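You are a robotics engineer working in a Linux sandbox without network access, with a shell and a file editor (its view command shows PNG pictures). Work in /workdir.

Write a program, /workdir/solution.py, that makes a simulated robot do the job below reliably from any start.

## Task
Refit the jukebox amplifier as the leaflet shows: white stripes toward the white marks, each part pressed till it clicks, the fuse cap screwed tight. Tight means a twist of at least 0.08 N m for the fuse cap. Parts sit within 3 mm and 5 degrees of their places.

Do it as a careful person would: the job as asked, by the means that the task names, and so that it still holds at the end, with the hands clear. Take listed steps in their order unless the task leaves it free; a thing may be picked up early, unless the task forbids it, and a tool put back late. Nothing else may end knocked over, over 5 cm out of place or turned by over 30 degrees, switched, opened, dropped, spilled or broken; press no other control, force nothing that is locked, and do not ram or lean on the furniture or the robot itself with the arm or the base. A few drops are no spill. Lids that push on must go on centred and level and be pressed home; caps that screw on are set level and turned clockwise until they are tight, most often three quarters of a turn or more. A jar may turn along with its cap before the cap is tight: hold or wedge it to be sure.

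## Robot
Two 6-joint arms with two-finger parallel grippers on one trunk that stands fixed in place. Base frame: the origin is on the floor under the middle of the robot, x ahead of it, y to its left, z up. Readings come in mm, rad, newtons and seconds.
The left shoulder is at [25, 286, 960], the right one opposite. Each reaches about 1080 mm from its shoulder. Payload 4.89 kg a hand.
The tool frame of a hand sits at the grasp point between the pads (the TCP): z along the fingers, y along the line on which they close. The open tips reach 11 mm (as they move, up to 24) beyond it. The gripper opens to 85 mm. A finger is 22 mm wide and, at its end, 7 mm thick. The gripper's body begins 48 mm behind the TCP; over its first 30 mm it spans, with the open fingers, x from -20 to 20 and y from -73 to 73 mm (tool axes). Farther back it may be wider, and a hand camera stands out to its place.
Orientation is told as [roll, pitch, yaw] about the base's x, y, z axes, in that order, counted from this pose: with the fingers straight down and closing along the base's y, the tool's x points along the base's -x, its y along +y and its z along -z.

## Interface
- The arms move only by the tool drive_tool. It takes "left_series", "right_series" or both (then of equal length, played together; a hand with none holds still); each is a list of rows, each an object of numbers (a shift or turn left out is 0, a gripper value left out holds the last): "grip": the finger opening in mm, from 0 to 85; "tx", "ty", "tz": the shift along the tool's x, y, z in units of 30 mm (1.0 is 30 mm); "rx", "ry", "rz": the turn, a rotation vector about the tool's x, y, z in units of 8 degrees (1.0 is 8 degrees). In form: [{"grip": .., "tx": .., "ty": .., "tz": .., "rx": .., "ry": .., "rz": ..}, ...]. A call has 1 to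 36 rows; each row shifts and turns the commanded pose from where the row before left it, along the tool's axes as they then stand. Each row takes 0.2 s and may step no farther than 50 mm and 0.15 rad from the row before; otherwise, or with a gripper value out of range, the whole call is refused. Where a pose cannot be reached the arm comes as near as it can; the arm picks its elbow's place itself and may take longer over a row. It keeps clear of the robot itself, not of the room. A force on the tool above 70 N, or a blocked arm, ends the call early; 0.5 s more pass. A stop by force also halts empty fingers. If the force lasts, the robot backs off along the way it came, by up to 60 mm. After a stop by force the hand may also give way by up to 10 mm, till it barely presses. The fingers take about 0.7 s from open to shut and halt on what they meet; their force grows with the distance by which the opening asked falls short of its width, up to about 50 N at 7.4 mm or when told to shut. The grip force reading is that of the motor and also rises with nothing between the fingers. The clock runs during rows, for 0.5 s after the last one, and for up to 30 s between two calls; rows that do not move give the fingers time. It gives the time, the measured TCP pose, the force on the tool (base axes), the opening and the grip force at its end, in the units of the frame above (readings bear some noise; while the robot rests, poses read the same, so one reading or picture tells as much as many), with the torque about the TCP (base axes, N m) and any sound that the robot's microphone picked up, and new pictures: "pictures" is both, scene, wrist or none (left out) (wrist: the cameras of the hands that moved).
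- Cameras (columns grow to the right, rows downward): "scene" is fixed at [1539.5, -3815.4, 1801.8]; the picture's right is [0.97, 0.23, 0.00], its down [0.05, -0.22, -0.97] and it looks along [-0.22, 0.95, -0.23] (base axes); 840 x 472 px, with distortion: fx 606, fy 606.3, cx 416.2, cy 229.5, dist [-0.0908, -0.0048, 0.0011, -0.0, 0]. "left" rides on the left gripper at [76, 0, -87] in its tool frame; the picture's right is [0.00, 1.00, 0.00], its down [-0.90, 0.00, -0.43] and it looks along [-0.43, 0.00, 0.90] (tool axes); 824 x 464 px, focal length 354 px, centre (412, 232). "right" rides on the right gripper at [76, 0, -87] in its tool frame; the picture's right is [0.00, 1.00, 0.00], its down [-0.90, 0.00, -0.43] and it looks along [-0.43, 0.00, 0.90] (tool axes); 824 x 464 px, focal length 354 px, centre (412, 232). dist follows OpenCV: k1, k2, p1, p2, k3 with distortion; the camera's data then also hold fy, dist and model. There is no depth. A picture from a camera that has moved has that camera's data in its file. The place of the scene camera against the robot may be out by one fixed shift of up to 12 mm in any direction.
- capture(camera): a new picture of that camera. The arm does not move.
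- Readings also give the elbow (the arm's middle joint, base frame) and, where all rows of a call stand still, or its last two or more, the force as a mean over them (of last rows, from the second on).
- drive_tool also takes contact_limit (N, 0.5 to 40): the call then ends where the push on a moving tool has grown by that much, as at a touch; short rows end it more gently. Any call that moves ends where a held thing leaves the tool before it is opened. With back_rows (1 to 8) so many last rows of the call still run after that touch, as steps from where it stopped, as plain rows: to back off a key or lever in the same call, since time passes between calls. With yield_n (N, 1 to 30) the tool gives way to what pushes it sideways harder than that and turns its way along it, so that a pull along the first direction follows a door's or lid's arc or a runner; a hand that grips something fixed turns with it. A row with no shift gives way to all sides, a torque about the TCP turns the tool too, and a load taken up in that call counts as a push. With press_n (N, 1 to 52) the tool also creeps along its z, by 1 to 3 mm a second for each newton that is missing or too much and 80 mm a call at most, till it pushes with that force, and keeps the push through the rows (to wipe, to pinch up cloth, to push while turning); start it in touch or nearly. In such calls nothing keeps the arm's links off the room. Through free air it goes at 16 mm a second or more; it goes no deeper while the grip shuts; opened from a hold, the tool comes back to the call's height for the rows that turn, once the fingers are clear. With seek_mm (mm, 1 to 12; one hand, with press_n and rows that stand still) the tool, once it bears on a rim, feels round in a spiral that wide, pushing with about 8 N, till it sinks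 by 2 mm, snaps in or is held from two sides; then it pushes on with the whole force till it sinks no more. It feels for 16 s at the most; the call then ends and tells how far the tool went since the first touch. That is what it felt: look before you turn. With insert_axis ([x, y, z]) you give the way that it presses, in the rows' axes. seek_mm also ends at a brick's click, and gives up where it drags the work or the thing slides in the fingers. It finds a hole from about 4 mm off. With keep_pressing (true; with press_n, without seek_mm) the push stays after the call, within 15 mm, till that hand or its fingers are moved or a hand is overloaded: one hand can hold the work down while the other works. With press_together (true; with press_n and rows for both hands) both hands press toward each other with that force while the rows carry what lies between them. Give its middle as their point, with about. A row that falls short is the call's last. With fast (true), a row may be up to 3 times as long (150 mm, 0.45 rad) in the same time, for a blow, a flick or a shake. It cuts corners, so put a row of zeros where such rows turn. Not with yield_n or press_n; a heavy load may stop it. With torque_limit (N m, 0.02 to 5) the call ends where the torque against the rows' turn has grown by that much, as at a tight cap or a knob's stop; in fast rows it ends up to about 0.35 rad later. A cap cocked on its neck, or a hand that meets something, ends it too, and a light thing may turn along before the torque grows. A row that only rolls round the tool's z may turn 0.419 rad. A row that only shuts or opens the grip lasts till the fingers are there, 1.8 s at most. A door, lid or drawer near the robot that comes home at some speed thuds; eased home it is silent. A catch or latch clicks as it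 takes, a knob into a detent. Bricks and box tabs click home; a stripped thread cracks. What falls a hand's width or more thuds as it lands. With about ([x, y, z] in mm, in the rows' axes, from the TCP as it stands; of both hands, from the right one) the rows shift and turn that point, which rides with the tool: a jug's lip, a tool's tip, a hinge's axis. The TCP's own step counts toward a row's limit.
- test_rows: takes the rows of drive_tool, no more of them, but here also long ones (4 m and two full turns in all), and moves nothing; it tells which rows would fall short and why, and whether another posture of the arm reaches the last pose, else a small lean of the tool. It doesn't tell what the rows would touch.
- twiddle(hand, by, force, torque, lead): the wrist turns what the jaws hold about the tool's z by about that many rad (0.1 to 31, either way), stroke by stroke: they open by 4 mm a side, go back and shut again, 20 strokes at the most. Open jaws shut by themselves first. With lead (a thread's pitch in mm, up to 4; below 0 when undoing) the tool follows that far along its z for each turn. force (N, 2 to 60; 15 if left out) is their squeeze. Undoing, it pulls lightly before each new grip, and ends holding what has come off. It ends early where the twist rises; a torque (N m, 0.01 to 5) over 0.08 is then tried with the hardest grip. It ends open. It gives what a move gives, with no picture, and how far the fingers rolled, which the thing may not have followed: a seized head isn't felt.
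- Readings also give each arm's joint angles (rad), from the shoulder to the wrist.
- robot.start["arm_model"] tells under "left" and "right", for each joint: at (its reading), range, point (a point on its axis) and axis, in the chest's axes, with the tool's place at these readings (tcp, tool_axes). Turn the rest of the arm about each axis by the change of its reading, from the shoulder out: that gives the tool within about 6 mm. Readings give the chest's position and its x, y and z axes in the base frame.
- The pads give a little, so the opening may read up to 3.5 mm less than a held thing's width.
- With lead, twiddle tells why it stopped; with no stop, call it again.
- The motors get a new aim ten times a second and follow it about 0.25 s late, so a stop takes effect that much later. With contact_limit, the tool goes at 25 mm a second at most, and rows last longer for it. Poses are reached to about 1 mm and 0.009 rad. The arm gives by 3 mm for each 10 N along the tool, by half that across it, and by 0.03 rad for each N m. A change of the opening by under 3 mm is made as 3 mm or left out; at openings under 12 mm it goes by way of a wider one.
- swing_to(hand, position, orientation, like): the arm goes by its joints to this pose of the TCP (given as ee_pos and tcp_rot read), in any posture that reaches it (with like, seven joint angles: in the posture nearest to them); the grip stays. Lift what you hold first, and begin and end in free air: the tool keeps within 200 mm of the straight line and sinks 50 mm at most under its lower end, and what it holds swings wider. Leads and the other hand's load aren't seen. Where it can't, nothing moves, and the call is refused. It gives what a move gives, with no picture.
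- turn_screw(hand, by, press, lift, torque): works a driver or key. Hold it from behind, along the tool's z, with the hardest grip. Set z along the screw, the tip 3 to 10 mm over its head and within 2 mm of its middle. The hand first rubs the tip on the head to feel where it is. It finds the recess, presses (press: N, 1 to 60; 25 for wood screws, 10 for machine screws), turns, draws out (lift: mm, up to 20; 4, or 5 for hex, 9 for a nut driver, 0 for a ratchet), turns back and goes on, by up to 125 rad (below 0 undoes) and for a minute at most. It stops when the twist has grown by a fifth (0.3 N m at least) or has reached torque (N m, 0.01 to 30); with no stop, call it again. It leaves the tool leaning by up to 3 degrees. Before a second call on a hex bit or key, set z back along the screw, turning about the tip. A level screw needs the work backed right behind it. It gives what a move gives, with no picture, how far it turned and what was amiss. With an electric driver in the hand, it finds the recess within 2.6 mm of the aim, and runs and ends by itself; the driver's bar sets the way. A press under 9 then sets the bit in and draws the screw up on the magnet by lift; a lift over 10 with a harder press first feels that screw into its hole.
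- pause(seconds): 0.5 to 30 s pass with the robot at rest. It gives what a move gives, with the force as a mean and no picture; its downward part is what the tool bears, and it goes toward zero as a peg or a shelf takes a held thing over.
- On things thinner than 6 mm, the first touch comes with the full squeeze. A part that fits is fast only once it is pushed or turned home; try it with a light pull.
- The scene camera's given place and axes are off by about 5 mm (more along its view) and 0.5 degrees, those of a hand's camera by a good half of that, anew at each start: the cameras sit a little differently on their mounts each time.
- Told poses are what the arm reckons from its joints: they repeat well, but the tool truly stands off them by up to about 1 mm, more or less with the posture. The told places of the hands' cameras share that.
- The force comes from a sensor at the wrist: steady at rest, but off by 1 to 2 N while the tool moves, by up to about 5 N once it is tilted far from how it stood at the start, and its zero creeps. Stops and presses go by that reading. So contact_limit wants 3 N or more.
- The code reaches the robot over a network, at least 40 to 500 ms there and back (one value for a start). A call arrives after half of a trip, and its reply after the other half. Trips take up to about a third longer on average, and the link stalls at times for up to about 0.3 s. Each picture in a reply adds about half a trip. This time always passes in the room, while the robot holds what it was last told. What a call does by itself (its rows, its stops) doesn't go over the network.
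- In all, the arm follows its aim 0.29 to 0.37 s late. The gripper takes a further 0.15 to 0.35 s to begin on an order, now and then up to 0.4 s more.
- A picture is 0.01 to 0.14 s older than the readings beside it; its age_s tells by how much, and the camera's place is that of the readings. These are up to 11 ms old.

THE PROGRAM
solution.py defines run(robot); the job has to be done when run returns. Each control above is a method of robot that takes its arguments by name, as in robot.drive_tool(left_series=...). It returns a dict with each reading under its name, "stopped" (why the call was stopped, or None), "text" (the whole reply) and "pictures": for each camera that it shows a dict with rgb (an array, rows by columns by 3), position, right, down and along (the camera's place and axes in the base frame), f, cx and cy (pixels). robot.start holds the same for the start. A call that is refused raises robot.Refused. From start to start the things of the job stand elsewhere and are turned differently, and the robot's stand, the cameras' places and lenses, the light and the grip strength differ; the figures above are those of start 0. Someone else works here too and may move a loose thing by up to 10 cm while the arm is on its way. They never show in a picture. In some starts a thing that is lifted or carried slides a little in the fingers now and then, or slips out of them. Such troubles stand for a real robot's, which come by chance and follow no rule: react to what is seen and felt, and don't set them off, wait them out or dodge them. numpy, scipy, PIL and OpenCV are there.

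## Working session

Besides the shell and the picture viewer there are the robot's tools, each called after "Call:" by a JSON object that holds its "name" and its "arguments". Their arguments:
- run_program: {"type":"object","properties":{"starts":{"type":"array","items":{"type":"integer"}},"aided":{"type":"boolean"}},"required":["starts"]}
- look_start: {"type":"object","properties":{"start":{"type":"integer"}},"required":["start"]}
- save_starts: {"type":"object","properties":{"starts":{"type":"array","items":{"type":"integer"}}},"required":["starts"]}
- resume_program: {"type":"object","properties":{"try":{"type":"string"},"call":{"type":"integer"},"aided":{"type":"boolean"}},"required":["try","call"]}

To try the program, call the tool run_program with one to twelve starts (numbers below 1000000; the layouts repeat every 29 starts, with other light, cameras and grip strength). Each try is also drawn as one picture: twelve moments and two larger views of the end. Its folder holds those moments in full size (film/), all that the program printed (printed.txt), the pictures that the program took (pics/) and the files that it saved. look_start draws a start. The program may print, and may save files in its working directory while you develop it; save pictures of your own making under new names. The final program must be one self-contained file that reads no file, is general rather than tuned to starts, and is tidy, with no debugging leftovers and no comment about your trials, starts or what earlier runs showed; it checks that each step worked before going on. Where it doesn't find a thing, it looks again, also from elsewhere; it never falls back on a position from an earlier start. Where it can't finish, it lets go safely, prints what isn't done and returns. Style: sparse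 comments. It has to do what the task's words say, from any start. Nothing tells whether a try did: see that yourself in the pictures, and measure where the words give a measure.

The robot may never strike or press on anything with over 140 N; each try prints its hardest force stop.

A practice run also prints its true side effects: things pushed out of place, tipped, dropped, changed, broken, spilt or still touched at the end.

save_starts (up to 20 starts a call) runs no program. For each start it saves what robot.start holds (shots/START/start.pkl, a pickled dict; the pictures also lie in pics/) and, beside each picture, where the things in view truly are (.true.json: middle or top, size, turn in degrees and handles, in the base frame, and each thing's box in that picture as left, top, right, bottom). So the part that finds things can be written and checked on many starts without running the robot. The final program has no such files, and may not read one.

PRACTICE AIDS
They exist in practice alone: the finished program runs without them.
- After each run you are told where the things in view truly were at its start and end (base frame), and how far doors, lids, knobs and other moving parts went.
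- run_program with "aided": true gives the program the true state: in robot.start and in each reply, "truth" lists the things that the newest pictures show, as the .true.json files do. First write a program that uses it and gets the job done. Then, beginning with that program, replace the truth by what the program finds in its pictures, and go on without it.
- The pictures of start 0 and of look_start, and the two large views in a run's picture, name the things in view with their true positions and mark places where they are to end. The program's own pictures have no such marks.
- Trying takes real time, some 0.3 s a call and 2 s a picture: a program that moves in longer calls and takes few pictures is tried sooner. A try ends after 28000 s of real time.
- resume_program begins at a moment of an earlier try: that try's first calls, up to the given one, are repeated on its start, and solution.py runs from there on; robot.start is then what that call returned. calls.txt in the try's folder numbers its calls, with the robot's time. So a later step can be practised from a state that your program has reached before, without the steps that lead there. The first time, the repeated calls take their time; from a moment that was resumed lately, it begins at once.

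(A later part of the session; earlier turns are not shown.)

Call:
{"name": "run_program", "arguments": {"starts": [0,1,2,3,4,5,6,7,8,9,10,11], "aided": true}}

```text
start 0: the program ran to its end; ended at 86 s after 40 calls; force stops 0; side effects: none; picture: runs/019_start0/film.png
truly, at the start (base frame, mm): amplifier chassis middle [752.0, 80.0, 787.0], turned -45.0 degrees; cartridge fuse middle [793.0, -194.0, 750.0], turned -45.0 degrees; small valve middle [834.0, -319.0, 740.0], turned 178.0 degrees; valve shield middle [416.0, 179.0, 744.0], turned -18.0 degrees; small valve middle [763.0, -262.0, 740.0], turned 83.0 degrees; valve shield middle [611.0, 220.0, 744.0], turned 115.0 degrees; small valve middle [930.0, -291.0, 740.0], turned -65.0 degrees; valve shield middle [578.0, -3.0, 744.0], turned -72.0 degrees; capacitor middle [896.0, -371.0, 747.0], turned 72.0 degrees; tall valve middle [682.0, -141.0, 750.0], turned 121.0 degrees; output valve middle [1004.0, -118.0, 746.0], turned -57.0 degrees; output valve middle [651.0, -48.0, 746.0], turned -17.0 degrees; fuse cap middle [453.0, 27.0, 742.0], turned 22.0 degrees; pilot bulb middle [739.0, -211.0, 735.0], turned -77.0 degrees; lamp cover middle [555.0, 79.0, 741.0], turned -46.0 degrees; volume knob middle [590.0, -101.0, 740.0], turned -2.0 degrees
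truly, at the end (base frame, mm): amplifier chassis middle [752.0, 80.0, 787.0], turned -45.0 degrees; cartridge fuse middle [793.0, -194.0, 750.0], turned -45.0 degrees; small valve middle [834.0, -319.0, 740.0], turned 178.0 degrees; valve shield middle [416.0, 179.0, 744.0], turned -18.0 degrees; small valve middle [763.0, -262.0, 740.0], turned 83.0 degrees; valve shield middle [611.0, 220.0, 744.0], turned 115.0 degrees; small valve middle [930.0, -291.0, 740.0], turned -65.0 degrees; valve shield middle [578.0, -3.0, 744.0], turned -72.0 degrees; capacitor middle [896.0, -371.0, 747.0], turned 72.0 degrees; tall valve middle [682.0, -141.0, 750.0], turned 121.0 degrees; output valve middle [1004.0, -118.0, 746.0], turned -57.0 degrees; output valve middle [651.0, -48.0, 746.0], turned -17.0 degrees; lamp cover middle [555.0, 79.0, 741.0], turned -46.0 degrees; volume knob middle [590.0, -101.0, 740.0], turned -2.0 degrees; amplifier leaflet middle [960.0, 188.0, 863.0], turned -46.0 degrees; valve block middle [875.0, -190.0, 739.0], turned -45.0 degrees

start 1: the program ran to its end; ended at 89 s after 40 calls; force stops 0; side effects: none; picture: runs/019_start1/film.png
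truly, at the start (base frame, mm): amplifier chassis middle [748.0, -22.0, 787.0], turned -42.0 degrees; cartridge fuse middle [807.0, -304.0, 750.0], turned -45.0 degrees; small valve middle [1004.0, -224.0, 740.0], turned -31.0 degrees; valve shield middle [553.0, 197.0, 744.0], turned 94.0 degrees; small valve middle [957.0, -196.0, 740.0], turned -42.0 degrees; valve shield middle [546.0, -199.0, 744.0], turned 36.0 degrees; small valve middle [712.0, -237.0, 740.0], turned -10.0 degrees; valve shield middle [545.0, -67.0, 744.0], turned 26.0 degrees; capacitor middle [844.0, -442.0, 747.0], turned 23.0 degrees; tall valve middle [674.0, -183.0, 750.0], turned -143.0 degrees; output valve middle [688.0, -360.0, 746.0], turned -141.0 degrees; output valve middle [707.0, -306.0, 746.0], turned -122.0 degrees; fuse cap middle [487.0, 60.0, 742.0], turned -64.0 degrees; pilot bulb middle [933.0, -449.0, 735.0], turned -30.0 degrees; lamp cover middle [361.0, -54.0, 741.0], turned 55.0 degrees; volume knob middle [603.0, -120.0, 740.0], turned -84.0 degrees
truly, at the end (base frame, mm): amplifier chassis middle [748.0, -22.0, 787.0], turned -42.0 degrees; cartridge fuse middle [807.0, -304.0, 750.0], turned -45.0 degrees; small valve middle [1004.0, -224.0, 740.0], turned -31.0 degrees; valve shield middle [553.0, 197.0, 744.0], turned 94.0 degrees; small valve middle [957.0, -196.0, 740.0], turned -42.0 degrees; valve shield middle [546.0, -199.0, 744.0], turned 36.0 degrees; small valve middle [712.0, -237.0, 740.0], turned -10.0 degrees; valve shield middle [545.0, -67.0, 744.0], turned 26.0 degrees; capacitor middle [844.0, -442.0, 747.0], turned 23.0 degrees; tall valve middle [674.0, -183.0, 750.0], turned -143.0 degrees; output valve middle [688.0, -360.0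, 746.0], turned -141.0 degrees; output valve middle [707.0, -306.0, 746.0], turned -122.0 degrees; fuse cap middle [487.0, 60.0, 742.0], turned -64.0 degrees; pilot bulb middle [933.0, -449.0, 735.0], turned -30.0 degrees; lamp cover middle [361.0, -54.0, 741.0], turned 55.0 degrees; volume knob middle [603.0, -120.0, 740.0], turned -84.0 degrees

start 2: the program ran to its end; ended at 79 s after 40 calls; force stops 0; side effects: none; picture: runs/019_start2/film.png
truly, at the start (base frame, mm): amplifier chassis middle [764.0, 165.0, 787.0], turned -44.0 degrees; cartridge fuse middle [828.0, -159.0, 750.0], turned -45.0 degrees; valve shield middle [418.0, 135.0, 744.0], turned 32.0 degrees; small valve middle [870.0, -289.0, 740.0], turned -115.0 degrees; valve shield middle [502.0, 258.0, 744.0], turned -47.0 degrees; small valve middle [645.0, -57.0, 740.0], turned -132.0 degrees; valve shield middle [346.0, 223.0, 744.0], turned 13.0 degrees; capacitor middle [1035.0, -18.0, 747.0], turned 63.0 degrees; tall valve middle [957.0, -325.0, 753.0], turned 68.0 degrees; output valve middle [790.0, -273.0, 746.0], turned -44.0 degrees; output valve middle [750.0, -89.0, 746.0], turned 103.0 degrees; fuse cap middle [588.0, 4.0, 742.0], turned 124.0 degrees; pilot bulb middle [969.0, 23.0, 735.0], turned 119.0 degrees; lamp cover middle [551.0, 140.0, 741.0], turned -57.0 degrees; volume knob middle [470.0, 56.0, 740.0], turned -31.0 degrees
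truly, at the end (base frame, mm): amplifier chassis middle [764.0, 165.0, 787.0], turned -44.0 degrees; cartridge fuse middle [828.0, -159.0, 750.0], turned -45.0 degrees; small valve middle [884.0, -3.0, 740.0], turned -39.0 degrees; valve shield middle [418.0, 135.0, 744.0], turned 32.0 degrees; small valve middle [870.0, -289.0, 740.0], turned -115.0 degrees; valve shield middle [502.0, 258.0, 744.0], turned -47.0 degrees; small valve middle [645.0, -57.0, 740.0], turned -132.0 degrees; valve shield middle [346.0, 223.0, 744.0], turned 13.0 degrees; capacitor middle [1035.0, -18.0, 747.0], turned 63.0 degrees; tall valve middle [957.0, -325.0, 753.0], turned 68.0 degrees; output valve middle [790.0, -273.0, 746.0], turned -44.0 degrees; output valve middle [750.0, -89.0, 746.0], turned 103.0 degrees; fuse cap middle [588.0, 4.0, 742.0], turned 124.0 degrees; pilot bulb middle [969.0, 23.0, 735.0], turned 119.0 degrees; lamp cover middle [551.0, 140.0, 741.0], turned -57.0 degrees; amplifier leaflet middle [961.0, 289.0, 863.0], turned -45.0 degrees

start 3: the program ran to its end; ended at 89 s after 40 calls; force stops 0; side effects: none; picture: runs/019_start3/film.png
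truly, at the start (base frame, mm): amplifier chassis middle [742.0, 171.0, 787.0], turned -41.0 degrees; cartridge fuse middle [793.0, -124.0, 750.0], turned -45.0 degrees; small valve middle [997.0, -15.0, 740.0], turned 64.0 degrees; valve shield middle [380.0, 185.0, 744.0], turned -99.0 degrees; small valve middle [764.0, -57.0, 740.0], turned 115.0 degrees; valve shield middle [521.0, 309.0, 744.0], turned -134.0 degrees; small valve middle [707.0, -7.0, 740.0], turned -131.0 degrees; valve shield middle [524.0, 57.0, 744.0], turned -44.0 degrees; capacitor middle [1015.0, -108.0, 747.0], turned 20.0 degrees; tall valve middle [923.0, -282.0, 753.0], turned -177.0 degrees; output valve middle [934.0, 39.0, 746.0], turned 59.0 degrees; output valve middle [660.0, -33.0, 746.0], turned -20.0 degrees; fuse cap middle [465.0, 70.0, 742.0], turned 156.0 degrees; pilot bulb middle [576.0, 119.0, 735.0], turned -67.0 degrees; lamp cover middle [649.0, 411.0, 741.0], turned 163.0 degrees; volume knob middle [476.0, 225.0, 740.0], turned 141.0 degrees
truly, at the end (base frame, mm): amplifier chassis middle [742.0, 171.0, 787.0], turned -41.0 degrees; cartridge fuse middle [793.0, -124.0, 750.0], turned -45.0 degrees; small valve middle [997.0, -15.0, 740.0], turned 64.0 degrees; valve shield middle [380.0, 185.0, 744.0], turned -99.0 degrees; small valve middle [764.0, -57.0, 740.0], turned 115.0 degrees; valve shield middle [521.0, 309.0, 744.0], turned -134.0 degrees; small valve middle [707.0, -7.0, 740.0], turned -131.0 degrees; valve shield middle [524.0, 57.0, 744.0], turned -44.0 degrees; capacitor middle [1015.0, -108.0, 747.0], turned 20.0 degrees; tall valve middle [923.0, -282.0, 753.0], turned -177.0 degrees; output valve middle [934.0, 39.0, 746.0], turned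 59.0 degrees; output valve middle [660.0, -33.0, 746.0], turned -20.0 degrees; fuse cap middle [465.0, 70.0, 742.0], turned 156.0 degrees; pilot bulb middle [576.0, 119.0, 735.0], turned -67.0 degrees; volume knob middle [476.0, 225.0, 740.0], turned 141.0 degrees; amplifier leaflet middle [921.0, 319.0, 863.0], turned -45.0 degrees

start 4: the program ran to its end; ended at 83 s after 40 calls; force stops 0; side effects: none; picture: runs/019_start4/film.png
truly, at the start (base frame, mm): amplifier chassis middle [750.0, 117.0, 787.0], turned 133.0 degrees; cartridge fuse middle [793.0, -194.0, 750.0], turned -45.0 degrees; small valve middle [960.0, -72.0, 740.0], turned 162.0 degrees; valve shield middle [502.0, 139.0, 744.0], turned 48.0 degrees; small valve middle [616.0, -124.0, 740.0], turned 113.0 degrees; valve shield middle [560.0, 255.0, 744.0], turned -96.0 degrees; small valve middle [678.0, -214.0, 740.0], turned -4.0 degrees; valve shield middle [469.0, 277.0, 744.0], turned 116.0 degrees; capacitor middle [736.0, -205.0, 747.0], turned 7.0 degrees; tall valve middle [659.0, -90.0, 750.0], turned 178.0 degrees; output valve middle [901.0, -57.0, 746.0], turned 37.0 degrees; output valve middle [632.0, 26.0, 746.0], turned 171.0 degrees; fuse cap middle [501.0, -48.0, 742.0], turned 166.0 degrees; pilot bulb middle [560.0, -29.0, 735.0], turned 58.0 degrees; volume knob middle [570.0, 97.0, 740.0], turned -29.0 degrees; amplifier leaflet middle [925.0, 254.0, 863.0], turned -45.0 degrees
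truly, at the end (base frame, mm): amplifier chassis middle [750.0, 117.0, 787.0], turned 133.0 degrees; small valve middle [616.0, -124.0, 740.0], turned 113.0 degrees; valve shield middle [560.0, 255.0, 744.0], turned -96.0 degrees; small valve middle [678.0, -214.0, 740.0], turned -4.0 degrees; valve shield middle [469.0, 277.0, 744.0], turned 116.0 degrees; capacitor middle [736.0, -205.0, 747.0], turned 7.0 degrees; tall valve middle [659.0, -90.0, 750.0], turned 178.0 degrees; output valve middle [632.0, 26.0, 746.0], turned 171.0 degrees; fuse cap middle [501.0, -48.0, 742.0], turned 166.0 degrees; pilot bulb middle [560.0, -29.0, 735.0], turned 58.0 degrees; volume knob middle [570.0, 97.0, 740.0], turned -29.0 degrees; amplifier leaflet middle [925.0, 254.0, 863.0], turned -45.0 degrees; valve block middle [875.0, -190.0, 739.0], turned -45.0 degrees

start 5: the program ran to its end; ended at 78 s after 38 calls; force stops 0; side effects: none; picture: runs/019_start5/film.png
truly, at the start (base frame, mm): amplifier chassis middle [789.0, 77.0, 787.0], turned 140.0 degrees; cartridge fuse middle [832.0, -226.0, 750.0], turned -42.0 degrees; small valve middle [781.0, -195.0, 740.0], turned 16.0 degrees; valve shield middle [653.0, -166.0, 744.0], turned 27.0 degrees; small valve middle [1085.0, -180.0, 740.0], turned 87.0 degrees; valve shield middle [519.0, 178.0, 744.0], turned -153.0 degrees; small valve middle [1049.0, -150.0, 740.0], turned -113.0 degrees; valve shield middle [401.0, 142.0, 744.0], turned -132.0 degrees; capacitor middle [974.0, -385.0, 747.0], turned -19.0 degrees; tall valve middle [828.0, -319.0, 750.0], turned 44.0 degrees; output valve middle [697.0, -47.0, 746.0], turned -174.0 degrees; output valve middle [586.0, -112.0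, 746.0], turned 105.0 degrees; fuse cap middle [583.0, 81.0, 742.0], turned 171.0 degrees; pilot bulb middle [524.0, 2.0, 735.0], turned -31.0 degrees; lamp cover middle [596.0, -13.0, 741.0], turned -64.0 degrees; volume knob middle [664.0, 289.0, 740.0], turned 91.0 degrees
truly, at the end (base frame, mm): amplifier chassis middle [789.0, 77.0, 787.0], turned 140.0 degrees; small valve middle [781.0, -195.0, 740.0], turned 16.0 degrees; valve shield middle [653.0, -166.0, 744.0], turned 27.0 degrees; small valve middle [1085.0, -180.0, 740.0], turned 87.0 degrees; valve shield middle [519.0, 178.0, 744.0], turned -153.0 degrees; small valve middle [1049.0, -150.0, 740.0], turned -113.0 degrees; valve shield middle [401.0, 142.0, 744.0], turned -132.0 degrees; output valve middle [697.0, -47.0, 746.0], turned -174.0 degrees; output valve middle [586.0, -112.0, 746.0], turned 105.0 degrees; fuse cap middle [583.0, 81.0, 742.0], turned 171.0 degrees; pilot bulb middle [524.0, 2.0, 735.0], turned -31.0 degrees; lamp cover middle [596.0, -13.0, 741.0], turned -64.0 degrees; volume knob middle [664.0, 289.0, 740.0], turned 91.0 degrees; amplifier leaflet middle [961.0, 218.0, 863.0], turned -45.0 degrees; valve block middle [914.0, -216.0, 739.0], turned -42.0 degrees

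start 6: the program ran to its end; ended at 79 s after 40 calls; force stops 0; side effects: none; picture: runs/019_start6/film.png
truly, at the start (base frame, mm): amplifier chassis middle [794.0, 131.0, 787.0], turned -46.0 degrees; cartridge fuse middle [828.0, -159.0, 750.0], turned -45.0 degrees; small valve middle [754.0, -40.0, 740.0], turned 110.0 degrees; valve shield middle [632.0, -10.0, 744.0], turned 173.0 degrees; small valve middle [1010.0, -65.0, 740.0], turned 125.0 degrees; valve shield middle [605.0, 325.0, 744.0], turned -84.0 degrees; small valve middle [800.0, -249.0, 740.0], turned -112.0 degrees; valve shield middle [539.0, 150.0, 744.0], turned -63.0 degrees; capacitor middle [1002.0, -161.0, 777.0], turned -25.0 degrees; tall valve middle [758.0, -186.0, 750.0], turned 74.0 degrees; output valve middle [939.0, -36.0, 746.0], turned 48.0 degrees; output valve middle [987.0, 31.0, 746.0], turned 65.0 degrees; fuse cap middle [685.0, -76.0, 742.0], turned 36.0 degrees; pilot bulb middle [661.0, -117.0, 735.0], turned 145.0 degrees; lamp cover middle [525.0, 52.0, 741.0], turned 167.0 degrees; volume knob middle [573.0, 259.0, 740.0], turned 179.0 degrees
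truly, at the end (base frame, mm): amplifier chassis middle [794.0, 131.0, 787.0], turned -46.0 degrees; cartridge fuse middle [828.0, -159.0, 750.0], turned -45.0 degrees; small valve middle [754.0, -40.0, 740.0], turned 110.0 degrees; valve shield middle [632.0, -10.0, 744.0], turned 173.0 degrees; small valve middle [1010.0, -65.0, 740.0], turned 125.0 degrees; small valve middle [800.0, -249.0, 740.0], turned -112.0 degrees; valve shield middle [539.0, 150.0, 744.0], turned -63.0 degrees; capacitor middle [1002.0, -161.0, 777.0], turned -25.0 degrees; tall valve middle [758.0, -186.0, 750.0], turned 74.0 degrees; output valve middle [939.0, -36.0, 746.0], turned 48.0 degrees; fuse cap middle [685.0, -76.0, 742.0], turned 36.0 degrees; pilot bulb middle [661.0, -117.0, 735.0], turned 145.0 degrees; amplifier leaflet middle [980.0, 257.0, 863.0], turned -45.0 degrees; valve block middle [911.0, -154.0, 739.0], turned -45.0 degrees

start 7: the program ran to its end; ended at 78 s after 40 calls; force stops 0; side effects: none; picture: runs/019_start7/film.png
truly, at the start (base frame, mm): amplifier chassis middle [724.0, -18.0, 787.0], turned -45.0 degrees; cartridge fuse middle [755.0, -301.0, 750.0], turned -43.0 degrees; small valve middle [615.0, -235.0, 740.0], turned -163.0 degrees; valve shield middle [515.0, 85.0, 744.0], turned 23.0 degrees; small valve middle [790.0, -407.0, 740.0], turned -47.0 degrees; valve shield middle [577.0, 135.0, 744.0], turned -27.0 degrees; small valve middle [941.0, -168.0, 740.0], turned -17.0 degrees; valve shield middle [533.0, -92.0, 744.0], turned -136.0 degrees; capacitor middle [896.0, -98.0, 747.0], turned 109.0 degrees; tall valve middle [704.0, -394.0, 750.0], turned -139.0 degrees; output valve middle [605.0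, -162.0, 746.0], turned -176.0 degrees; output valve middle [884.0, -425.0, 746.0], turned -78.0 degrees; fuse cap middle [520.0, -190.0, 742.0], turned 44.0 degrees; pilot bulb middle [674.0, -258.0, 735.0], turned 83.0 degrees; lamp cover middle [451.0, -19.0, 741.0], turned 35.0 degrees; volume knob middle [387.0, 14.0, 740.0], turned 174.0 degrees
truly, at the end (base frame, mm): amplifier chassis middle [724.0, -18.0, 787.0], turned -45.0 degrees; cartridge fuse middle [755.0, -301.0, 750.0], turned -43.0 degrees; small valve middle [615.0, -235.0, 740.0], turned -163.0 degrees; valve shield middle [515.0, 85.0, 744.0], turned 23.0 degrees; small valve middle [790.0, -407.0, 740.0], turned -47.0 degrees; valve shield middle [577.0, 135.0, 744.0], turned -27.0 degrees; small valve middle [941.0, -168.0, 740.0], turned -17.0 degrees; valve shield middle [533.0, -92.0, 744.0], turned -136.0 degrees; capacitor middle [896.0, -98.0, 747.0], turned 109.0 degrees; tall valve middle [704.0, -394.0, 750.0], turned -139.0 degrees; output valve middle [605.0, -162.0, 746.0], turned -176.0 degrees; output valve middle [884.0, -425.0, 746.0], turned -78.0 degrees; fuse cap middle [520.0, -190.0, 742.0], turned 44.0 degrees; lamp cover middle [451.0, -19.0, 741.0], turned 35.0 degrees; volume knob middle [387.0, 14.0, 740.0], turned 174.0 degrees; amplifier leaflet middle [872.0, 160.0, 863.0], turned -44.0 degrees

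start 8: the program ran to its end; ended at 84 s after 40 calls; force stops 0; side effects: none; picture: runs/019_start8/film.png
truly, at the start (base frame, mm): amplifier chassis middle [717.0, 83.0, 787.0], turned -49.0 degrees; cartridge fuse middle [774.0, -232.0, 750.0], turned -45.0 degrees; small valve middle [805.0, -400.0, 740.0], turned -34.0 degrees; valve shield middle [459.0, 91.0, 744.0], turned 166.0 degrees; small valve middle [985.0, -200.0, 740.0], turned -76.0 degrees; valve shield middle [392.0, 9.0, 744.0], turned 75.0 degrees; small valve middle [691.0, -273.0, 740.0], turned -38.0 degrees; valve shield middle [453.0, 222.0, 744.0], turned -94.0 degrees; capacitor middle [773.0, -310.0, 747.0], turned -137.0 degrees; tall valve middle [940.0, -133.0, 750.0], turned 170.0 degrees; output valve middle [603.0, -130.0, 746.0], turned -77.0 degrees; output valve middle [571.0, -3.0, 746.0], turned -173.0 degrees; fuse cap middle [523.0, -89.0, 742.0], turned 165.0 degrees; pilot bulb middle [782.0, -114.0, 735.0], turned -54.0 degrees; lamp cover middle [348.0, 165.0, 741.0], turned 10.0 degrees; volume knob middle [711.0, -154.0, 740.0], turned -136.0 degrees
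truly, at the end (base frame, mm): amplifier chassis middle [717.0, 83.0, 787.0], turned -49.0 degrees; cartridge fuse middle [774.0, -232.0, 750.0], turned -45.0 degrees; small valve middle [805.0, -400.0, 740.0], turned -34.0 degrees; valve shield middle [459.0, 91.0, 744.0], turned 166.0 degrees; small valve middle [985.0, -200.0, 740.0], turned -76.0 degrees; valve shield middle [392.0, 9.0, 744.0], turned 75.0 degrees; valve shield middle [453.0, 222.0, 744.0], turned -94.0 degrees; capacitor middle [773.0, -310.0, 747.0], turned -137.0 degrees; tall valve middle [940.0, -133.0, 750.0], turned 170.0 degrees; output valve middle [603.0, -130.0, 746.0], turned -77.0 degrees; output valve middle [571.0, -3.0, 746.0], turned -173.0 degrees; fuse cap middle [523.0, -89.0, 742.0], turned 165.0 degrees; lamp cover middle [348.0, 165.0, 741.0], turned 10.0 degrees; volume knob middle [711.0, -154.0, 740.0], turned -136.0 degrees; amplifier leaflet middle [890.0, 218.0, 863.0], turned -45.0 degrees; valve block middle [857.0, -227.0, 739.0], turned -45.0 degrees

start 9: the program ran to its end; ended at 87 s after 40 calls; force stops 0; side effects: none; picture: runs/019_start9/film.png
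truly, at the start (base frame, mm): amplifier chassis middle [706.0, 16.0, 787.0], turned -44.0 degrees; cartridge fuse middle [722.0, -265.0, 750.0], turned -45.0 degrees; small valve middle [959.0, -119.0, 740.0], turned -173.0 degrees; small valve middle [738.0, -419.0, 740.0], turned 99.0 degrees; valve shield middle [505.0, 201.0, 744.0], turned 149.0 degrees; small valve middle [663.0, -199.0, 740.0], turned 161.0 degrees; capacitor middle [680.0, -303.0, 747.0], turned -135.0 degrees; tall valve middle [897.0, -153.0, 750.0], turned 8.0 degrees; output valve middle [547.0, -200.0, 746.0], turned 71.0 degrees; output valve middle [972.0, -217.0, 746.0], turned -42.0 degrees; fuse cap middle [404.0, -20.0, 742.0], turned 66.0 degrees; lamp cover middle [451.0, 74.0, 741.0], turned 70.0 degrees; volume knob middle [488.0, -36.0, 740.0], turned -152.0 degrees; amplifier leaflet middle [856.0, 169.0, 863.0], turned -45.0 degrees; valve block middle [805.0, -260.0, 739.0], turned -45.0 degrees; round dog treat middle [838.0, -470.0, 736.0], turned -45.0 degrees
truly, at the end (base frame, mm): amplifier chassis middle [706.0, 16.0, 787.0], turned -44.0 degrees; cartridge fuse middle [722.0, -265.0, 750.0], turned -45.0 degrees; small valve middle [959.0, -119.0, 740.0], turned -173.0 degrees; small valve middle [663.0, -199.0, 740.0], turned 161.0 degrees; tall valve middle [897.0, -153.0, 750.0], turned 8.0 degrees; output valve middle [972.0, -217.0, 746.0], turned -42.0 degrees; lamp cover middle [451.0, 74.0, 741.0], turned 70.0 degrees; volume knob middle [488.0, -36.0, 740.0], turned -152.0 degrees; amplifier leaflet middle [856.0, 169.0, 863.0], turned -45.0 degrees; valve block middle [805.0, -260.0, 739.0], turned -45.0 degrees

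start 10: the program ran to its end; ended at 81 s after 40 calls; force stops 0; side effects: none; picture: runs/019_start10/film.png
truly, at the start (base frame, mm): amplifier chassis middle [751.0, 38.0, 787.0], turned -49.0 degrees; cartridge fuse middle [833.0, -217.0, 750.0], turned -56.0 degrees; small valve middle [840.0, -151.0, 740.0], turned 126.0 degrees; valve shield middle [467.0, -22.0, 744.0], turned -66.0 degrees; small valve middle [664.0, -266.0, 740.0], turned -122.0 degrees; valve shield middle [551.0, 167.0, 744.0], turned -118.0 degrees; small valve middle [881.0, -350.0, 740.0], turned -152.0 degrees; valve shield middle [434.0, 70.0, 744.0], turned -169.0 degrees; capacitor middle [839.0, -385.0, 747.0], turned -42.0 degrees; tall valve middle [700.0, -156.0, 750.0], turned 129.0 degrees; output valve middle [938.0, -397.0, 746.0], turned -46.0 degrees; output valve middle [614.0, -52.0, 746.0], turned -164.0 degrees; fuse cap middle [582.0, 297.0, 742.0], turned -100.0 degrees; pilot bulb middle [570.0, -118.0, 735.0], turned -19.0 degrees; lamp cover middle [502.0, -107.0, 741.0], turned -17.0 degrees; volume knob middle [549.0, -163.0, 740.0], turned -138.0 degrees
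truly, at the end (base frame, mm): amplifier chassis middle [751.0, 38.0, 787.0], turned -49.0 degrees; cartridge fuse middle [833.0, -217.0, 750.0], turned -56.0 degrees; small valve middle [840.0, -151.0, 740.0], turned 126.0 degrees; valve shield middle [467.0, -22.0, 744.0], turned -66.0 degrees; small valve middle [664.0, -266.0, 740.0], turned -122.0 degrees; valve shield middle [551.0, 167.0, 744.0], turned -118.0 degrees; small valve middle [881.0, -350.0, 740.0], turned -152.0 degrees; valve shield middle [434.0, 70.0, 744.0], turned -169.0 degrees; capacitor middle [839.0, -385.0, 747.0], turned -42.0 degrees; tall valve middle [700.0, -156.0, 750.0], turned 129.0 degrees; output valve middle [938.0, -397.0, 746.0], turned -46.0 degrees; output valve middle [614.0, -52.0, 746.0], turned -164.0 degrees; pilot bulb middle [570.0, -118.0, 735.0], turned -19.0 degrees; volume knob middle [549.0, -163.0, 740.0], turned -138.0 degrees; amplifier leaflet middle [925.0, 183.0, 863.0], turned -45.0 degrees; valve block middle [915.0, -227.0, 739.0], turned -56.0 degrees

start 11: the program ran to its end; ended at 89 s after 41 calls; force stops 0; side effects: none; picture: runs/019_start11/film.png
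truly, at the start (base frame, mm): amplifier chassis middle [647.0, -441.0, 787.0], turned -92.0 degrees; cartridge fuse middle [473.0, -648.0, 750.0], turned -90.0 degrees; small valve middle [422.0, -630.0, 740.0], turned 90.0 degrees; valve shield middle [407.0, -210.0, 744.0], turned 27.0 degrees; small valve middle [507.0, -427.0, 740.0], turned -45.0 degrees; valve shield middle [583.0, -163.0, 744.0], turned -59.0 degrees; small valve middle [408.0, -707.0, 740.0], turned -142.0 degrees; valve shield middle [492.0, -305.0, 744.0], turned 126.0 degrees; capacitor middle [446.0, -861.0, 749.0], turned -126.0 degrees; tall valve middle [761.0, -779.0, 750.0], turned 129.0 degrees; output valve middle [465.0, -510.0, 746.0], turned 67.0 degrees; output valve middle [714.0, -664.0, 746.0], turned 173.0 degrees; fuse cap middle [412.0, -329.0, 742.0], turned 88.0 degrees; pilot bulb middle [468.0, -573.0, 735.0], turned -67.0 degrees; lamp cover middle [493.0, -229.0, 741.0], turned -22.0 degrees; volume knob middle [484.0, -134.0, 740.0], turned 171.0 degrees
truly, at the end (base frame, mm): amplifier chassis middle [647.0, -441.0, 787.0], turned -92.0 degrees; cartridge fuse middle [473.0, -648.0, 750.0], turned -90.0 degrees; valve shield middle [407.0, -210.0, 744.0], turned 27.0 degrees; small valve middle [507.0, -427.0, 740.0], turned -45.0 degrees; valve shield middle [583.0, -163.0, 744.0], turned -59.0 degrees; small valve middle [408.0, -707.0, 740.0], turned -142.0 degrees; valve shield middle [492.0, -305.0, 744.0], turned 126.0 degrees; capacitor middle [446.0, -861.0, 749.0], turned -126.0 degrees; tall valve middle [761.0, -779.0, 750.0], turned 129.0 degrees; output valve middle [465.0, -510.0, 746.0], turned 67.0 degrees; output valve middle [714.0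, -664.0, 746.0], turned 173.0 degrees; lamp cover middle [493.0, -229.0, 741.0], turned -22.0 degrees; amplifier leaflet middle [878.0, -467.0, 863.0], turned -90.0 degrees; valve block middle [535.0, -703.0, 739.0], turned -90.0 degrees
```

Call:
{"name": "run_program", "arguments": {"starts": [12,13,14,15,16,17,18,19,20], "aided": true}}

```text
start 12: the program ran to its end; ended at 77 s after 40 calls; force stops 0; side effects: none; picture: runs/020_start12/film.png
truly, at the start (base frame, mm): amplifier chassis middle [745.0, 94.0, 787.0], turned -46.0 degrees; cartridge fuse middle [782.0, -186.0, 750.0], turned -46.0 degrees; small valve middle [768.0, -289.0, 740.0], turned -113.0 degrees; valve shield middle [407.0, 276.0, 744.0], turned 41.0 degrees; small valve middle [663.0, -167.0, 740.0], turned -42.0 degrees; valve shield middle [368.0, 154.0, 744.0], turned -93.0 degrees; small valve middle [633.0, -142.0, 740.0], turned 49.0 degrees; valve shield middle [502.0, 181.0, 744.0], turned 61.0 degrees; capacitor middle [1024.0, -134.0, 747.0], turned 22.0 degrees; tall valve middle [864.0, -341.0, 750.0], turned 57.0 degrees; output valve middle [591.0, 17.0, 746.0], turned -146.0 degrees; output valve middle [941.0, -45.0, 746.0], turned 69.0 degrees; fuse cap middle [457.0, 18.0, 742.0], turned -109.0 degrees; pilot bulb middle [500.0, -7.0, 735.0], turned 113.0 degrees; lamp cover middle [619.0, 256.0, 741.0], turned 63.0 degrees; volume knob middle [509.0, 305.0, 740.0], turned 80.0 degrees
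truly, at the end (base frame, mm): amplifier chassis middle [745.0, 94.0, 787.0], turned -46.0 degrees; cartridge fuse middle [782.0, -186.0, 750.0], turned -46.0 degrees; small valve middle [768.0, -289.0, 740.0], turned -113.0 degrees; valve shield middle [407.0, 276.0, 744.0], turned 41.0 degrees; small valve middle [663.0, -167.0, 740.0], turned -42.0 degrees; valve shield middle [368.0, 154.0, 744.0], turned -93.0 degrees; small valve middle [633.0, -142.0, 740.0], turned 49.0 degrees; valve shield middle [502.0, 181.0, 744.0], turned 61.0 degrees; capacitor middle [1024.0, -134.0, 747.0], turned 22.0 degrees; tall valve middle [864.0, -341.0, 750.0], turned 57.0 degrees; output valve middle [591.0, 17.0, 746.0], turned -146.0 degrees; output valve middle [941.0, -45.0, 746.0], turned 69.0 degrees; lamp cover middle [619.0, 256.0, 741.0], turned 63.0 degrees; amplifier leaflet middle [890.0, 265.0, 863.0], turned -42.0 degrees; valve block middle [865.0, -181.0, 739.0], turned -46.0 degrees

start 13: the program ran to its end; ended at 78 s after 40 calls; force stops 0; side effects: none; picture: runs/020_start13/film.png
truly, at the start (base frame, mm): amplifier chassis middle [722.0, 200.0, 787.0], turned -47.0 degrees; cartridge fuse middle [793.0, -124.0, 750.0], turned -45.0 degrees; small valve middle [659.0, 38.0, 740.0], turned 8.0 degrees; valve shield middle [616.0, 63.0, 744.0], turned 175.0 degrees; valve shield middle [486.0, 298.0, 744.0], turned -16.0 degrees; small valve middle [929.0, 44.0, 740.0], turned 115.0 degrees; valve shield middle [372.0, 193.0, 744.0], turned -115.0 degrees; capacitor middle [806.0, 1.0, 747.0], turned 139.0 degrees; tall valve middle [651.0, -77.0, 750.0], turned -169.0 degrees; output valve middle [924.0, -267.0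, 746.0], turned 88.0 degrees; output valve middle [1016.0, -61.0, 746.0], turned 43.0 degrees; fuse cap middle [537.0, 186.0, 742.0], turned 16.0 degrees; lamp cover middle [526.0, 106.0, 741.0], turned 26.0 degrees; volume knob middle [470.0, 188.0, 740.0], turned -130.0 degrees; amplifier leaflet middle [933.0, 310.0, 863.0], turned -45.0 degrees
truly, at the end (base frame, mm): amplifier chassis middle [722.0, 200.0, 787.0], turned -47.0 degrees; cartridge fuse middle [793.0, -124.0, 750.0], turned -45.0 degrees; small valve middle [659.0, 38.0, 740.0], turned 8.0 degrees; valve shield middle [616.0, 63.0, 744.0], turned 175.0 degrees; small valve middle [883.0, -315.0, 740.0], turned 174.0 degrees; valve shield middle [486.0, 298.0, 744.0], turned -16.0 degrees; small valve middle [929.0, 44.0, 740.0], turned 115.0 degrees; valve shield middle [372.0, 193.0, 744.0], turned -115.0 degrees; capacitor middle [806.0, 1.0, 747.0], turned 139.0 degrees; tall valve middle [651.0, -77.0, 750.0], turned -169.0 degrees; output valve middle [924.0, -267.0, 746.0], turned 88.0 degrees; output valve middle [1016.0, -61.0, 746.0], turned 43.0 degrees; pilot bulb middle [864.0, -285.0, 735.0], turned 162.0 degrees; lamp cover middle [526.0, 106.0, 741.0], turned 26.0 degrees; amplifier leaflet middle [933.0, 310.0, 863.0], turned -45.0 degrees; valve block middle [875.0, -119.0, 739.0], turned -45.0 degrees

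start 14: the program ran to its end; ended at 75 s after 40 calls; force stops 0; side effects: none; picture: runs/020_start14/film.png
truly, at the start (base frame, mm): amplifier chassis middle [741.0, 76.0, 787.0], turned -45.0 degrees; cartridge fuse middle [793.0, -194.0, 750.0], turned -45.0 degrees; small valve middle [1033.0, -170.0, 740.0], turned -10.0 degrees; valve shield middle [621.0, -123.0, 744.0], turned -112.0 degrees; small valve middle [964.0, -110.0, 740.0], turned -33.0 degrees; valve shield middle [613.0, 323.0, 744.0], turned 153.0 degrees; small valve middle [943.0, -324.0, 740.0], turned 71.0 degrees; valve shield middle [529.0, 36.0, 744.0], turned 36.0 degrees; capacitor middle [786.0, -312.0, 747.0], turned -130.0 degrees; tall valve middle [918.0, -147.0, 791.0], turned -75.0 degrees; output valve middle [672.0, -214.0, 746.0], turned -176.0 degrees; fuse cap middle [593.0, -17.0, 742.0], turned 124.0 degrees; pilot bulb middle [770.0, -228.0, 735.0], turned 140.0 degrees; lamp cover middle [418.0, 102.0, 741.0], turned 125.0 degrees; volume knob middle [495.0, 132.0, 740.0], turned 80.0 degrees; valve block middle [875.0, -190.0, 739.0], turned -45.0 degrees
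truly, at the end (base frame, mm): amplifier chassis middle [741.0, 76.0, 787.0], turned -45.0 degrees; cartridge fuse middle [793.0, -194.0, 750.0], turned -45.0 degrees; small valve middle [1033.0, -170.0, 740.0], turned -10.0 degrees; valve shield middle [621.0, -123.0, 744.0], turned -112.0 degrees; small valve middle [964.0, -110.0, 740.0], turned -33.0 degrees; small valve middle [943.0, -324.0, 740.0], turned 71.0 degrees; valve shield middle [529.0, 36.0, 744.0], turned 36.0 degrees; capacitor middle [786.0, -312.0, 747.0], turned -130.0 degrees; tall valve middle [918.0, -147.0, 791.0], turned -75.0 degrees; output valve middle [672.0, -214.0, 746.0], turned -176.0 degrees; output valve middle [930.0, -23.0, 746.0], turned -80.0 degrees; fuse cap middle [593.0, -17.0, 742.0], turned 124.0 degrees; pilot bulb middle [770.0, -228.0, 735.0], turned 140.0 degrees; volume knob middle [495.0, 132.0, 740.0], turned 80.0 degrees; amplifier leaflet middle [939.0, 215.0, 863.0], turned -45.0 degrees; valve block middle [875.0, -190.0, 739.0], turned -45.0 degrees

start 15: the program ran to its end; ended at 78 s after 39 calls; force stops 0; side effects: none; picture: runs/020_start15/film.png
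truly, at the start (base frame, mm): amplifier chassis middle [663.0, 137.0, 787.0], turned 133.0 degrees; cartridge fuse middle [806.0, -260.0, 750.0], turned -49.0 degrees; small valve middle [712.0, -150.0, 740.0], turned -105.0 degrees; valve shield middle [517.0, 47.0, 744.0], turned 137.0 degrees; small valve middle [943.0, -121.0, 740.0], turned -167.0 degrees; valve shield middle [429.0, 137.0, 744.0], turned -41.0 degrees; small valve middle [634.0, -132.0, 740.0], turned 172.0 degrees; valve shield middle [599.0, -52.0, 744.0], turned 42.0 degrees; capacitor middle [731.0, -333.0, 747.0], turned 87.0 degrees; tall valve middle [802.0, -374.0, 750.0], turned 19.0 degrees; output valve middle [769.0, -161.0, 746.0], turned 119.0 degrees; output valve middle [835.0, -429.0, 746.0], turned 170.0 degrees; fuse cap middle [689.0, -86.0, 742.0], turned 124.0 degrees; pilot bulb middle [726.0, -273.0, 735.0], turned 38.0 degrees; volume knob middle [644.0, -233.0, 740.0], turned 61.0 degrees; round dog treat middle [909.0, -470.0, 736.0], turned -45.0 degrees
truly, at the end (base frame, mm): amplifier chassis middle [663.0, 137.0, 787.0], turned 133.0 degrees; valve shield middle [517.0, 47.0, 744.0], turned 137.0 degrees; valve shield middle [429.0, 137.0, 744.0], turned -41.0 degrees; valve shield middle [599.0, -52.0, 744.0], turned 42.0 degrees; capacitor middle [731.0, -333.0, 747.0], turned 87.0 degrees; tall valve middle [802.0, -374.0, 750.0], turned 19.0 degrees; output valve middle [769.0, -161.0, 746.0], turned 119.0 degrees; output valve middle [835.0, -429.0, 746.0], turned 170.0 degrees; pilot bulb middle [726.0, -273.0, 735.0], turned 38.0 degrees; lamp cover middle [355.0, 108.0, 741.0], turned -29.0 degrees; volume knob middle [644.0, -233.0, 740.0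], turned 61.0 degrees; amplifier leaflet middle [925.0, 183.0, 863.0], turned -45.0 degrees

start 16: the program ran to its end; ended at 81 s after 40 calls; force stops 0; side effects: none; picture: runs/020_start16/film.png
truly, at the start (base frame, mm): amplifier chassis middle [743.0, 103.0, 787.0], turned -41.0 degrees; cartridge fuse middle [793.0, -194.0, 750.0], turned -45.0 degrees; small valve middle [1032.0, -162.0, 740.0], turned 39.0 degrees; valve shield middle [674.0, -29.0, 744.0], turned 152.0 degrees; small valve middle [740.0, -173.0, 740.0], turned -142.0 degrees; valve shield middle [584.0, -14.0, 744.0], turned 141.0 degrees; small valve middle [809.0, -325.0, 740.0], turned -57.0 degrees; valve shield middle [471.0, 215.0, 744.0], turned -83.0 degrees; capacitor middle [667.0, -210.0, 747.0], turned -96.0 degrees; tall valve middle [952.0, -53.0, 750.0], turned 161.0 degrees; output valve middle [893.0, -373.0, 746.0], turned -78.0 degrees; output valve middle [638.0, -95.0, 746.0], turned -144.0 degrees; fuse cap middle [571.0, 299.0, 742.0], turned 80.0 degrees; pilot bulb middle [704.0, -94.0, 735.0], turned 147.0 degrees; lamp cover middle [530.0, -83.0, 741.0], turned 61.0 degrees; volume knob middle [572.0, 54.0, 740.0], turned 54.0 degrees
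truly, at the end (base frame, mm): amplifier chassis middle [743.0, 103.0, 787.0], turned -41.0 degrees; cartridge fuse middle [793.0, -194.0, 750.0], turned -45.0 degrees; small valve middle [1032.0, -162.0, 740.0], turned 39.0 degrees; valve shield middle [674.0, -29.0, 744.0], turned 152.0 degrees; small valve middle [740.0, -173.0, 740.0], turned -142.0 degrees; valve shield middle [584.0, -14.0, 744.0], turned 141.0 degrees; small valve middle [809.0, -325.0, 740.0], turned -57.0 degrees; capacitor middle [667.0, -210.0, 747.0], turned -96.0 degrees; tall valve middle [952.0, -53.0, 750.0], turned 161.0 degrees; output valve middle [893.0, -373.0, 746.0], turned -78.0 degrees; output valve middle [638.0, -95.0, 746.0], turned -144.0 degrees; pilot bulb middle [704.0, -94.0, 735.0], turned 147.0 degrees; volume knob middle [572.0, 54.0, 740.0], turned 54.0 degrees; amplifier leaflet middle [933.0, 229.0, 863.0], turned -45.0 degrees; valve block middle [875.0, -190.0, 739.0], turned -45.0 degrees

start 17: the program ran to its end; ended at 84 s after 40 calls; force stops 0; side effects: none; picture: runs/020_start17/film.png
truly, at the start (base frame, mm): amplifier chassis middle [759.0, 104.0, 787.0], turned -47.0 degrees; cartridge fuse middle [793.0, -194.0, 750.0], turned -45.0 degrees; small valve middle [833.0, -347.0, 740.0], turned 129.0 degrees; valve shield middle [644.0, 339.0, 744.0], turned 32.0 degrees; small valve middle [641.0, -203.0, 740.0], turned 148.0 degrees; valve shield middle [505.0, 176.0, 744.0], turned 36.0 degrees; small valve middle [738.0, -87.0, 740.0], turned 44.0 degrees; valve shield middle [488.0, 76.0, 744.0], turned -38.0 degrees; capacitor middle [948.0, -45.0, 747.0], turned 151.0 degrees; tall valve middle [916.0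, -360.0, 751.0], turned 125.0 degrees; output valve middle [659.0, -27.0, 746.0], turned 89.0 degrees; output valve middle [639.0, -140.0, 746.0], turned -150.0 degrees; fuse cap middle [507.0, 8.0, 742.0], turned 82.0 degrees; pilot bulb middle [735.0, -158.0, 735.0], turned -82.0 degrees; lamp cover middle [393.0, 185.0, 741.0], turned -55.0 degrees; volume knob middle [581.0, 215.0, 740.0], turned 70.0 degrees
truly, at the end (base frame, mm): amplifier chassis middle [759.0, 104.0, 787.0], turned -47.0 degrees; cartridge fuse middle [793.0, -194.0, 750.0], turned -45.0 degrees; small valve middle [833.0, -347.0, 740.0], turned 129.0 degrees; valve shield middle [644.0, 339.0, 744.0], turned 32.0 degrees; small valve middle [641.0, -203.0, 740.0], turned 148.0 degrees; valve shield middle [505.0, 176.0, 744.0], turned 36.0 degrees; small valve middle [738.0, -87.0, 740.0], turned 44.0 degrees; valve shield middle [488.0, 76.0, 744.0], turned -38.0 degrees; capacitor middle [948.0, -45.0, 747.0], turned 151.0 degrees; tall valve middle [916.0, -360.0, 751.0], turned 125.0 degrees; output valve middle [659.0, -27.0, 746.0], turned 89.0 degrees; output valve middle [639.0, -140.0, 746.0], turned -150.0 degrees; fuse cap middle [507.0, 8.0, 742.0], turned 82.0 degrees; lamp cover middle [393.0, 185.0, 741.0], turned -55.0 degrees; volume knob middle [581.0, 215.0, 740.0], turned 70.0 degrees; amplifier leaflet middle [966.0, 203.0, 863.0], turned -46.0 degrees

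start 18: the program ran to its end; ended at 76 s after 40 calls; force stops 0; side effects: none; picture: runs/020_start18/film.png
truly, at the start (base frame, mm): amplifier chassis middle [767.0, 149.0, 787.0], turned -44.0 degrees; cartridge fuse middle [793.0, -124.0, 750.0], turned -45.0 degrees; small valve middle [711.0, -7.0, 740.0], turned 111.0 degrees; valve shield middle [566.0, 118.0, 744.0], turned -77.0 degrees; small valve middle [979.0, -57.0, 740.0], turned -165.0 degrees; valve shield middle [473.0, 328.0, 744.0], turned 162.0 degrees; small valve middle [1037.0, -78.0, 740.0], turned -151.0 degrees; valve shield middle [443.0, 102.0, 744.0], turned -56.0 degrees; capacitor middle [643.0, -51.0, 747.0], turned -152.0 degrees; tall valve middle [811.0, -267.0, 750.0], turned 98.0 degrees; output valve middle [678.0, -126.0, 746.0], turned -48.0 degrees; output valve middle [522.0, 51.0, 746.0], turned 172.0 degrees; fuse cap middle [588.0, 310.0, 742.0], turned -11.0 degrees; pilot bulb middle [642.0, 25.0, 735.0], turned 125.0 degrees; lamp cover middle [573.0, 238.0, 741.0], turned -48.0 degrees; volume knob middle [559.0, -23.0, 740.0], turned -7.0 degrees
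truly, at the end (base frame, mm): amplifier chassis middle [767.0, 149.0, 787.0], turned -44.0 degrees; cartridge fuse middle [793.0, -124.0, 750.0], turned -45.0 degrees; small valve middle [711.0, -7.0, 740.0], turned 111.0 degrees; valve shield middle [566.0, 118.0, 744.0], turned -77.0 degrees; small valve middle [979.0, -57.0, 740.0], turned -165.0 degrees; valve shield middle [473.0, 328.0, 744.0], turned 162.0 degrees; small valve middle [1037.0, -78.0, 740.0], turned -151.0 degrees; valve shield middle [443.0, 102.0, 744.0], turned -56.0 degrees; capacitor middle [643.0, -51.0, 747.0], turned -152.0 degrees; tall valve middle [811.0, -267.0, 750.0], turned 98.0 degrees; output valve middle [678.0, -126.0, 746.0], turned -48.0 degrees; output valve middle [522.0, 51.0, 746.0], turned 172.0 degrees; fuse cap middle [588.0, 310.0, 742.0], turned -11.0 degrees; pilot bulb middle [642.0, 25.0, 735.0], turned 125.0 degrees; lamp cover middle [573.0, 238.0, 741.0], turned -48.0 degrees; volume knob middle [559.0, -23.0, 740.0], turned -7.0 degrees

start 19: the program ran to its end; ended at 78 s after 40 calls; force stops 0; side effects: none; picture: runs/020_start19/film.png
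truly, at the start (base frame, mm): amplifier chassis middle [808.0, -23.0, 787.0], turned -48.0 degrees; cartridge fuse middle [828.0, -301.0, 750.0], turned -45.0 degrees; small valve middle [812.0, -336.0, 740.0], turned -146.0 degrees; valve shield middle [705.0, 170.0, 744.0], turned 14.0 degrees; small valve middle [705.0, -146.0, 740.0], turned -76.0 degrees; valve shield middle [564.0, -64.0, 744.0], turned 56.0 degrees; small valve middle [910.0, -465.0, 740.0], turned 116.0 degrees; valve shield middle [555.0, 26.0, 744.0], turned -129.0 degrees; capacitor middle [1045.0, -148.0, 747.0], turned 132.0 degrees; tall valve middle [1016.0, -200.0, 750.0], turned 80.0 degrees; output valve middle [737.0, -306.0, 746.0], turned 56.0 degrees; output valve middle [624.0, -221.0, 746.0], turned 80.0 degrees; fuse cap middle [656.0, -101.0, 742.0], turned 24.0 degrees; lamp cover middle [462.0, -52.0, 741.0], turned 128.0 degrees; volume knob middle [549.0, 129.0, 740.0], turned -98.0 degrees; valve block middle [911.0, -296.0, 739.0], turned -45.0 degrees
truly, at the end (base frame, mm): amplifier chassis middle [808.0, -23.0, 787.0], turned -48.0 degrees; cartridge fuse middle [828.0, -301.0, 750.0], turned -45.0 degrees; small valve middle [812.0, -336.0, 740.0], turned -146.0 degrees; valve shield middle [705.0, 170.0, 744.0], turned 14.0 degrees; small valve middle [705.0, -146.0, 740.0], turned -76.0 degrees; valve shield middle [564.0, -64.0, 744.0], turned 56.0 degrees; small valve middle [910.0, -465.0, 740.0], turned 116.0 degrees; valve shield middle [555.0, 26.0, 744.0], turned -129.0 degrees; capacitor middle [1045.0, -148.0, 747.0], turned 132.0 degrees; tall valve middle [1016.0, -200.0, 750.0], turned 80.0 degrees; output valve middle [737.0, -306.0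, 746.0], turned 56.0 degrees; output valve middle [624.0, -221.0, 746.0], turned 80.0 degrees; fuse cap middle [656.0, -101.0, 742.0], turned 24.0 degrees; amplifier leaflet middle [946.0, 151.0, 863.0], turned -44.0 degrees; valve block middle [911.0, -296.0, 739.0], turned -45.0 degrees

start 20: the program ran to its end; ended at 91 s after 41 calls; force stops 0; side effects: none; picture: runs/020_start20/film.png
truly, at the start (base frame, mm): amplifier chassis middle [707.0, -457.0, 787.0], turned -95.0 degrees; cartridge fuse middle [523.0, -698.0, 750.0], turned -90.0 degrees; small valve middle [461.0, -654.0, 740.0], turned 142.0 degrees; valve shield middle [625.0, -143.0, 744.0], turned -79.0 degrees; small valve middle [416.0, -840.0, 740.0], turned -102.0 degrees; valve shield middle [484.0, -151.0, 744.0], turned -31.0 degrees; small valve middle [458.0, -698.0, 740.0], turned 84.0 degrees; valve shield middle [709.0, -227.0, 744.0], turned 10.0 degrees; capacitor middle [460.0, -570.0, 747.0], turned -32.0 degrees; tall valve middle [885.0, -722.0, 750.0], turned 80.0 degrees; output valve middle [439.0, -334.0, 746.0], turned -102.0 degrees; output valve middle [521.0, -465.0, 746.0], turned 62.0 degrees; fuse cap middle [856.0, -195.0, 742.0], turned 168.0 degrees; pilot bulb middle [435.0, -390.0, 735.0], turned -81.0 degrees; lamp cover middle [735.0, -137.0, 741.0], turned 109.0 degrees; volume knob middle [565.0, -340.0, 740.0], turned 7.0 degrees
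truly, at the end (base frame, mm): amplifier chassis middle [707.0, -457.0, 787.0], turned -95.0 degrees; cartridge fuse middle [523.0, -698.0, 750.0], turned -90.0 degrees; valve shield middle [709.0, -227.0, 744.0], turned 10.0 degrees; capacitor middle [460.0, -570.0, 747.0], turned -32.0 degrees; tall valve middle [885.0, -722.0, 750.0], turned 80.0 degrees; output valve middle [439.0, -334.0, 746.0], turned -102.0 degrees; output valve middle [521.0, -465.0, 746.0], turned 62.0 degrees; volume knob middle [565.0, -340.0, 740.0], turned 7.0 degrees; amplifier leaflet middle [934.0, -475.0, 863.0], turned -90.0 degrees; valve block middle [585.0, -753.0, 739.0], turned -90.0 degrees
```

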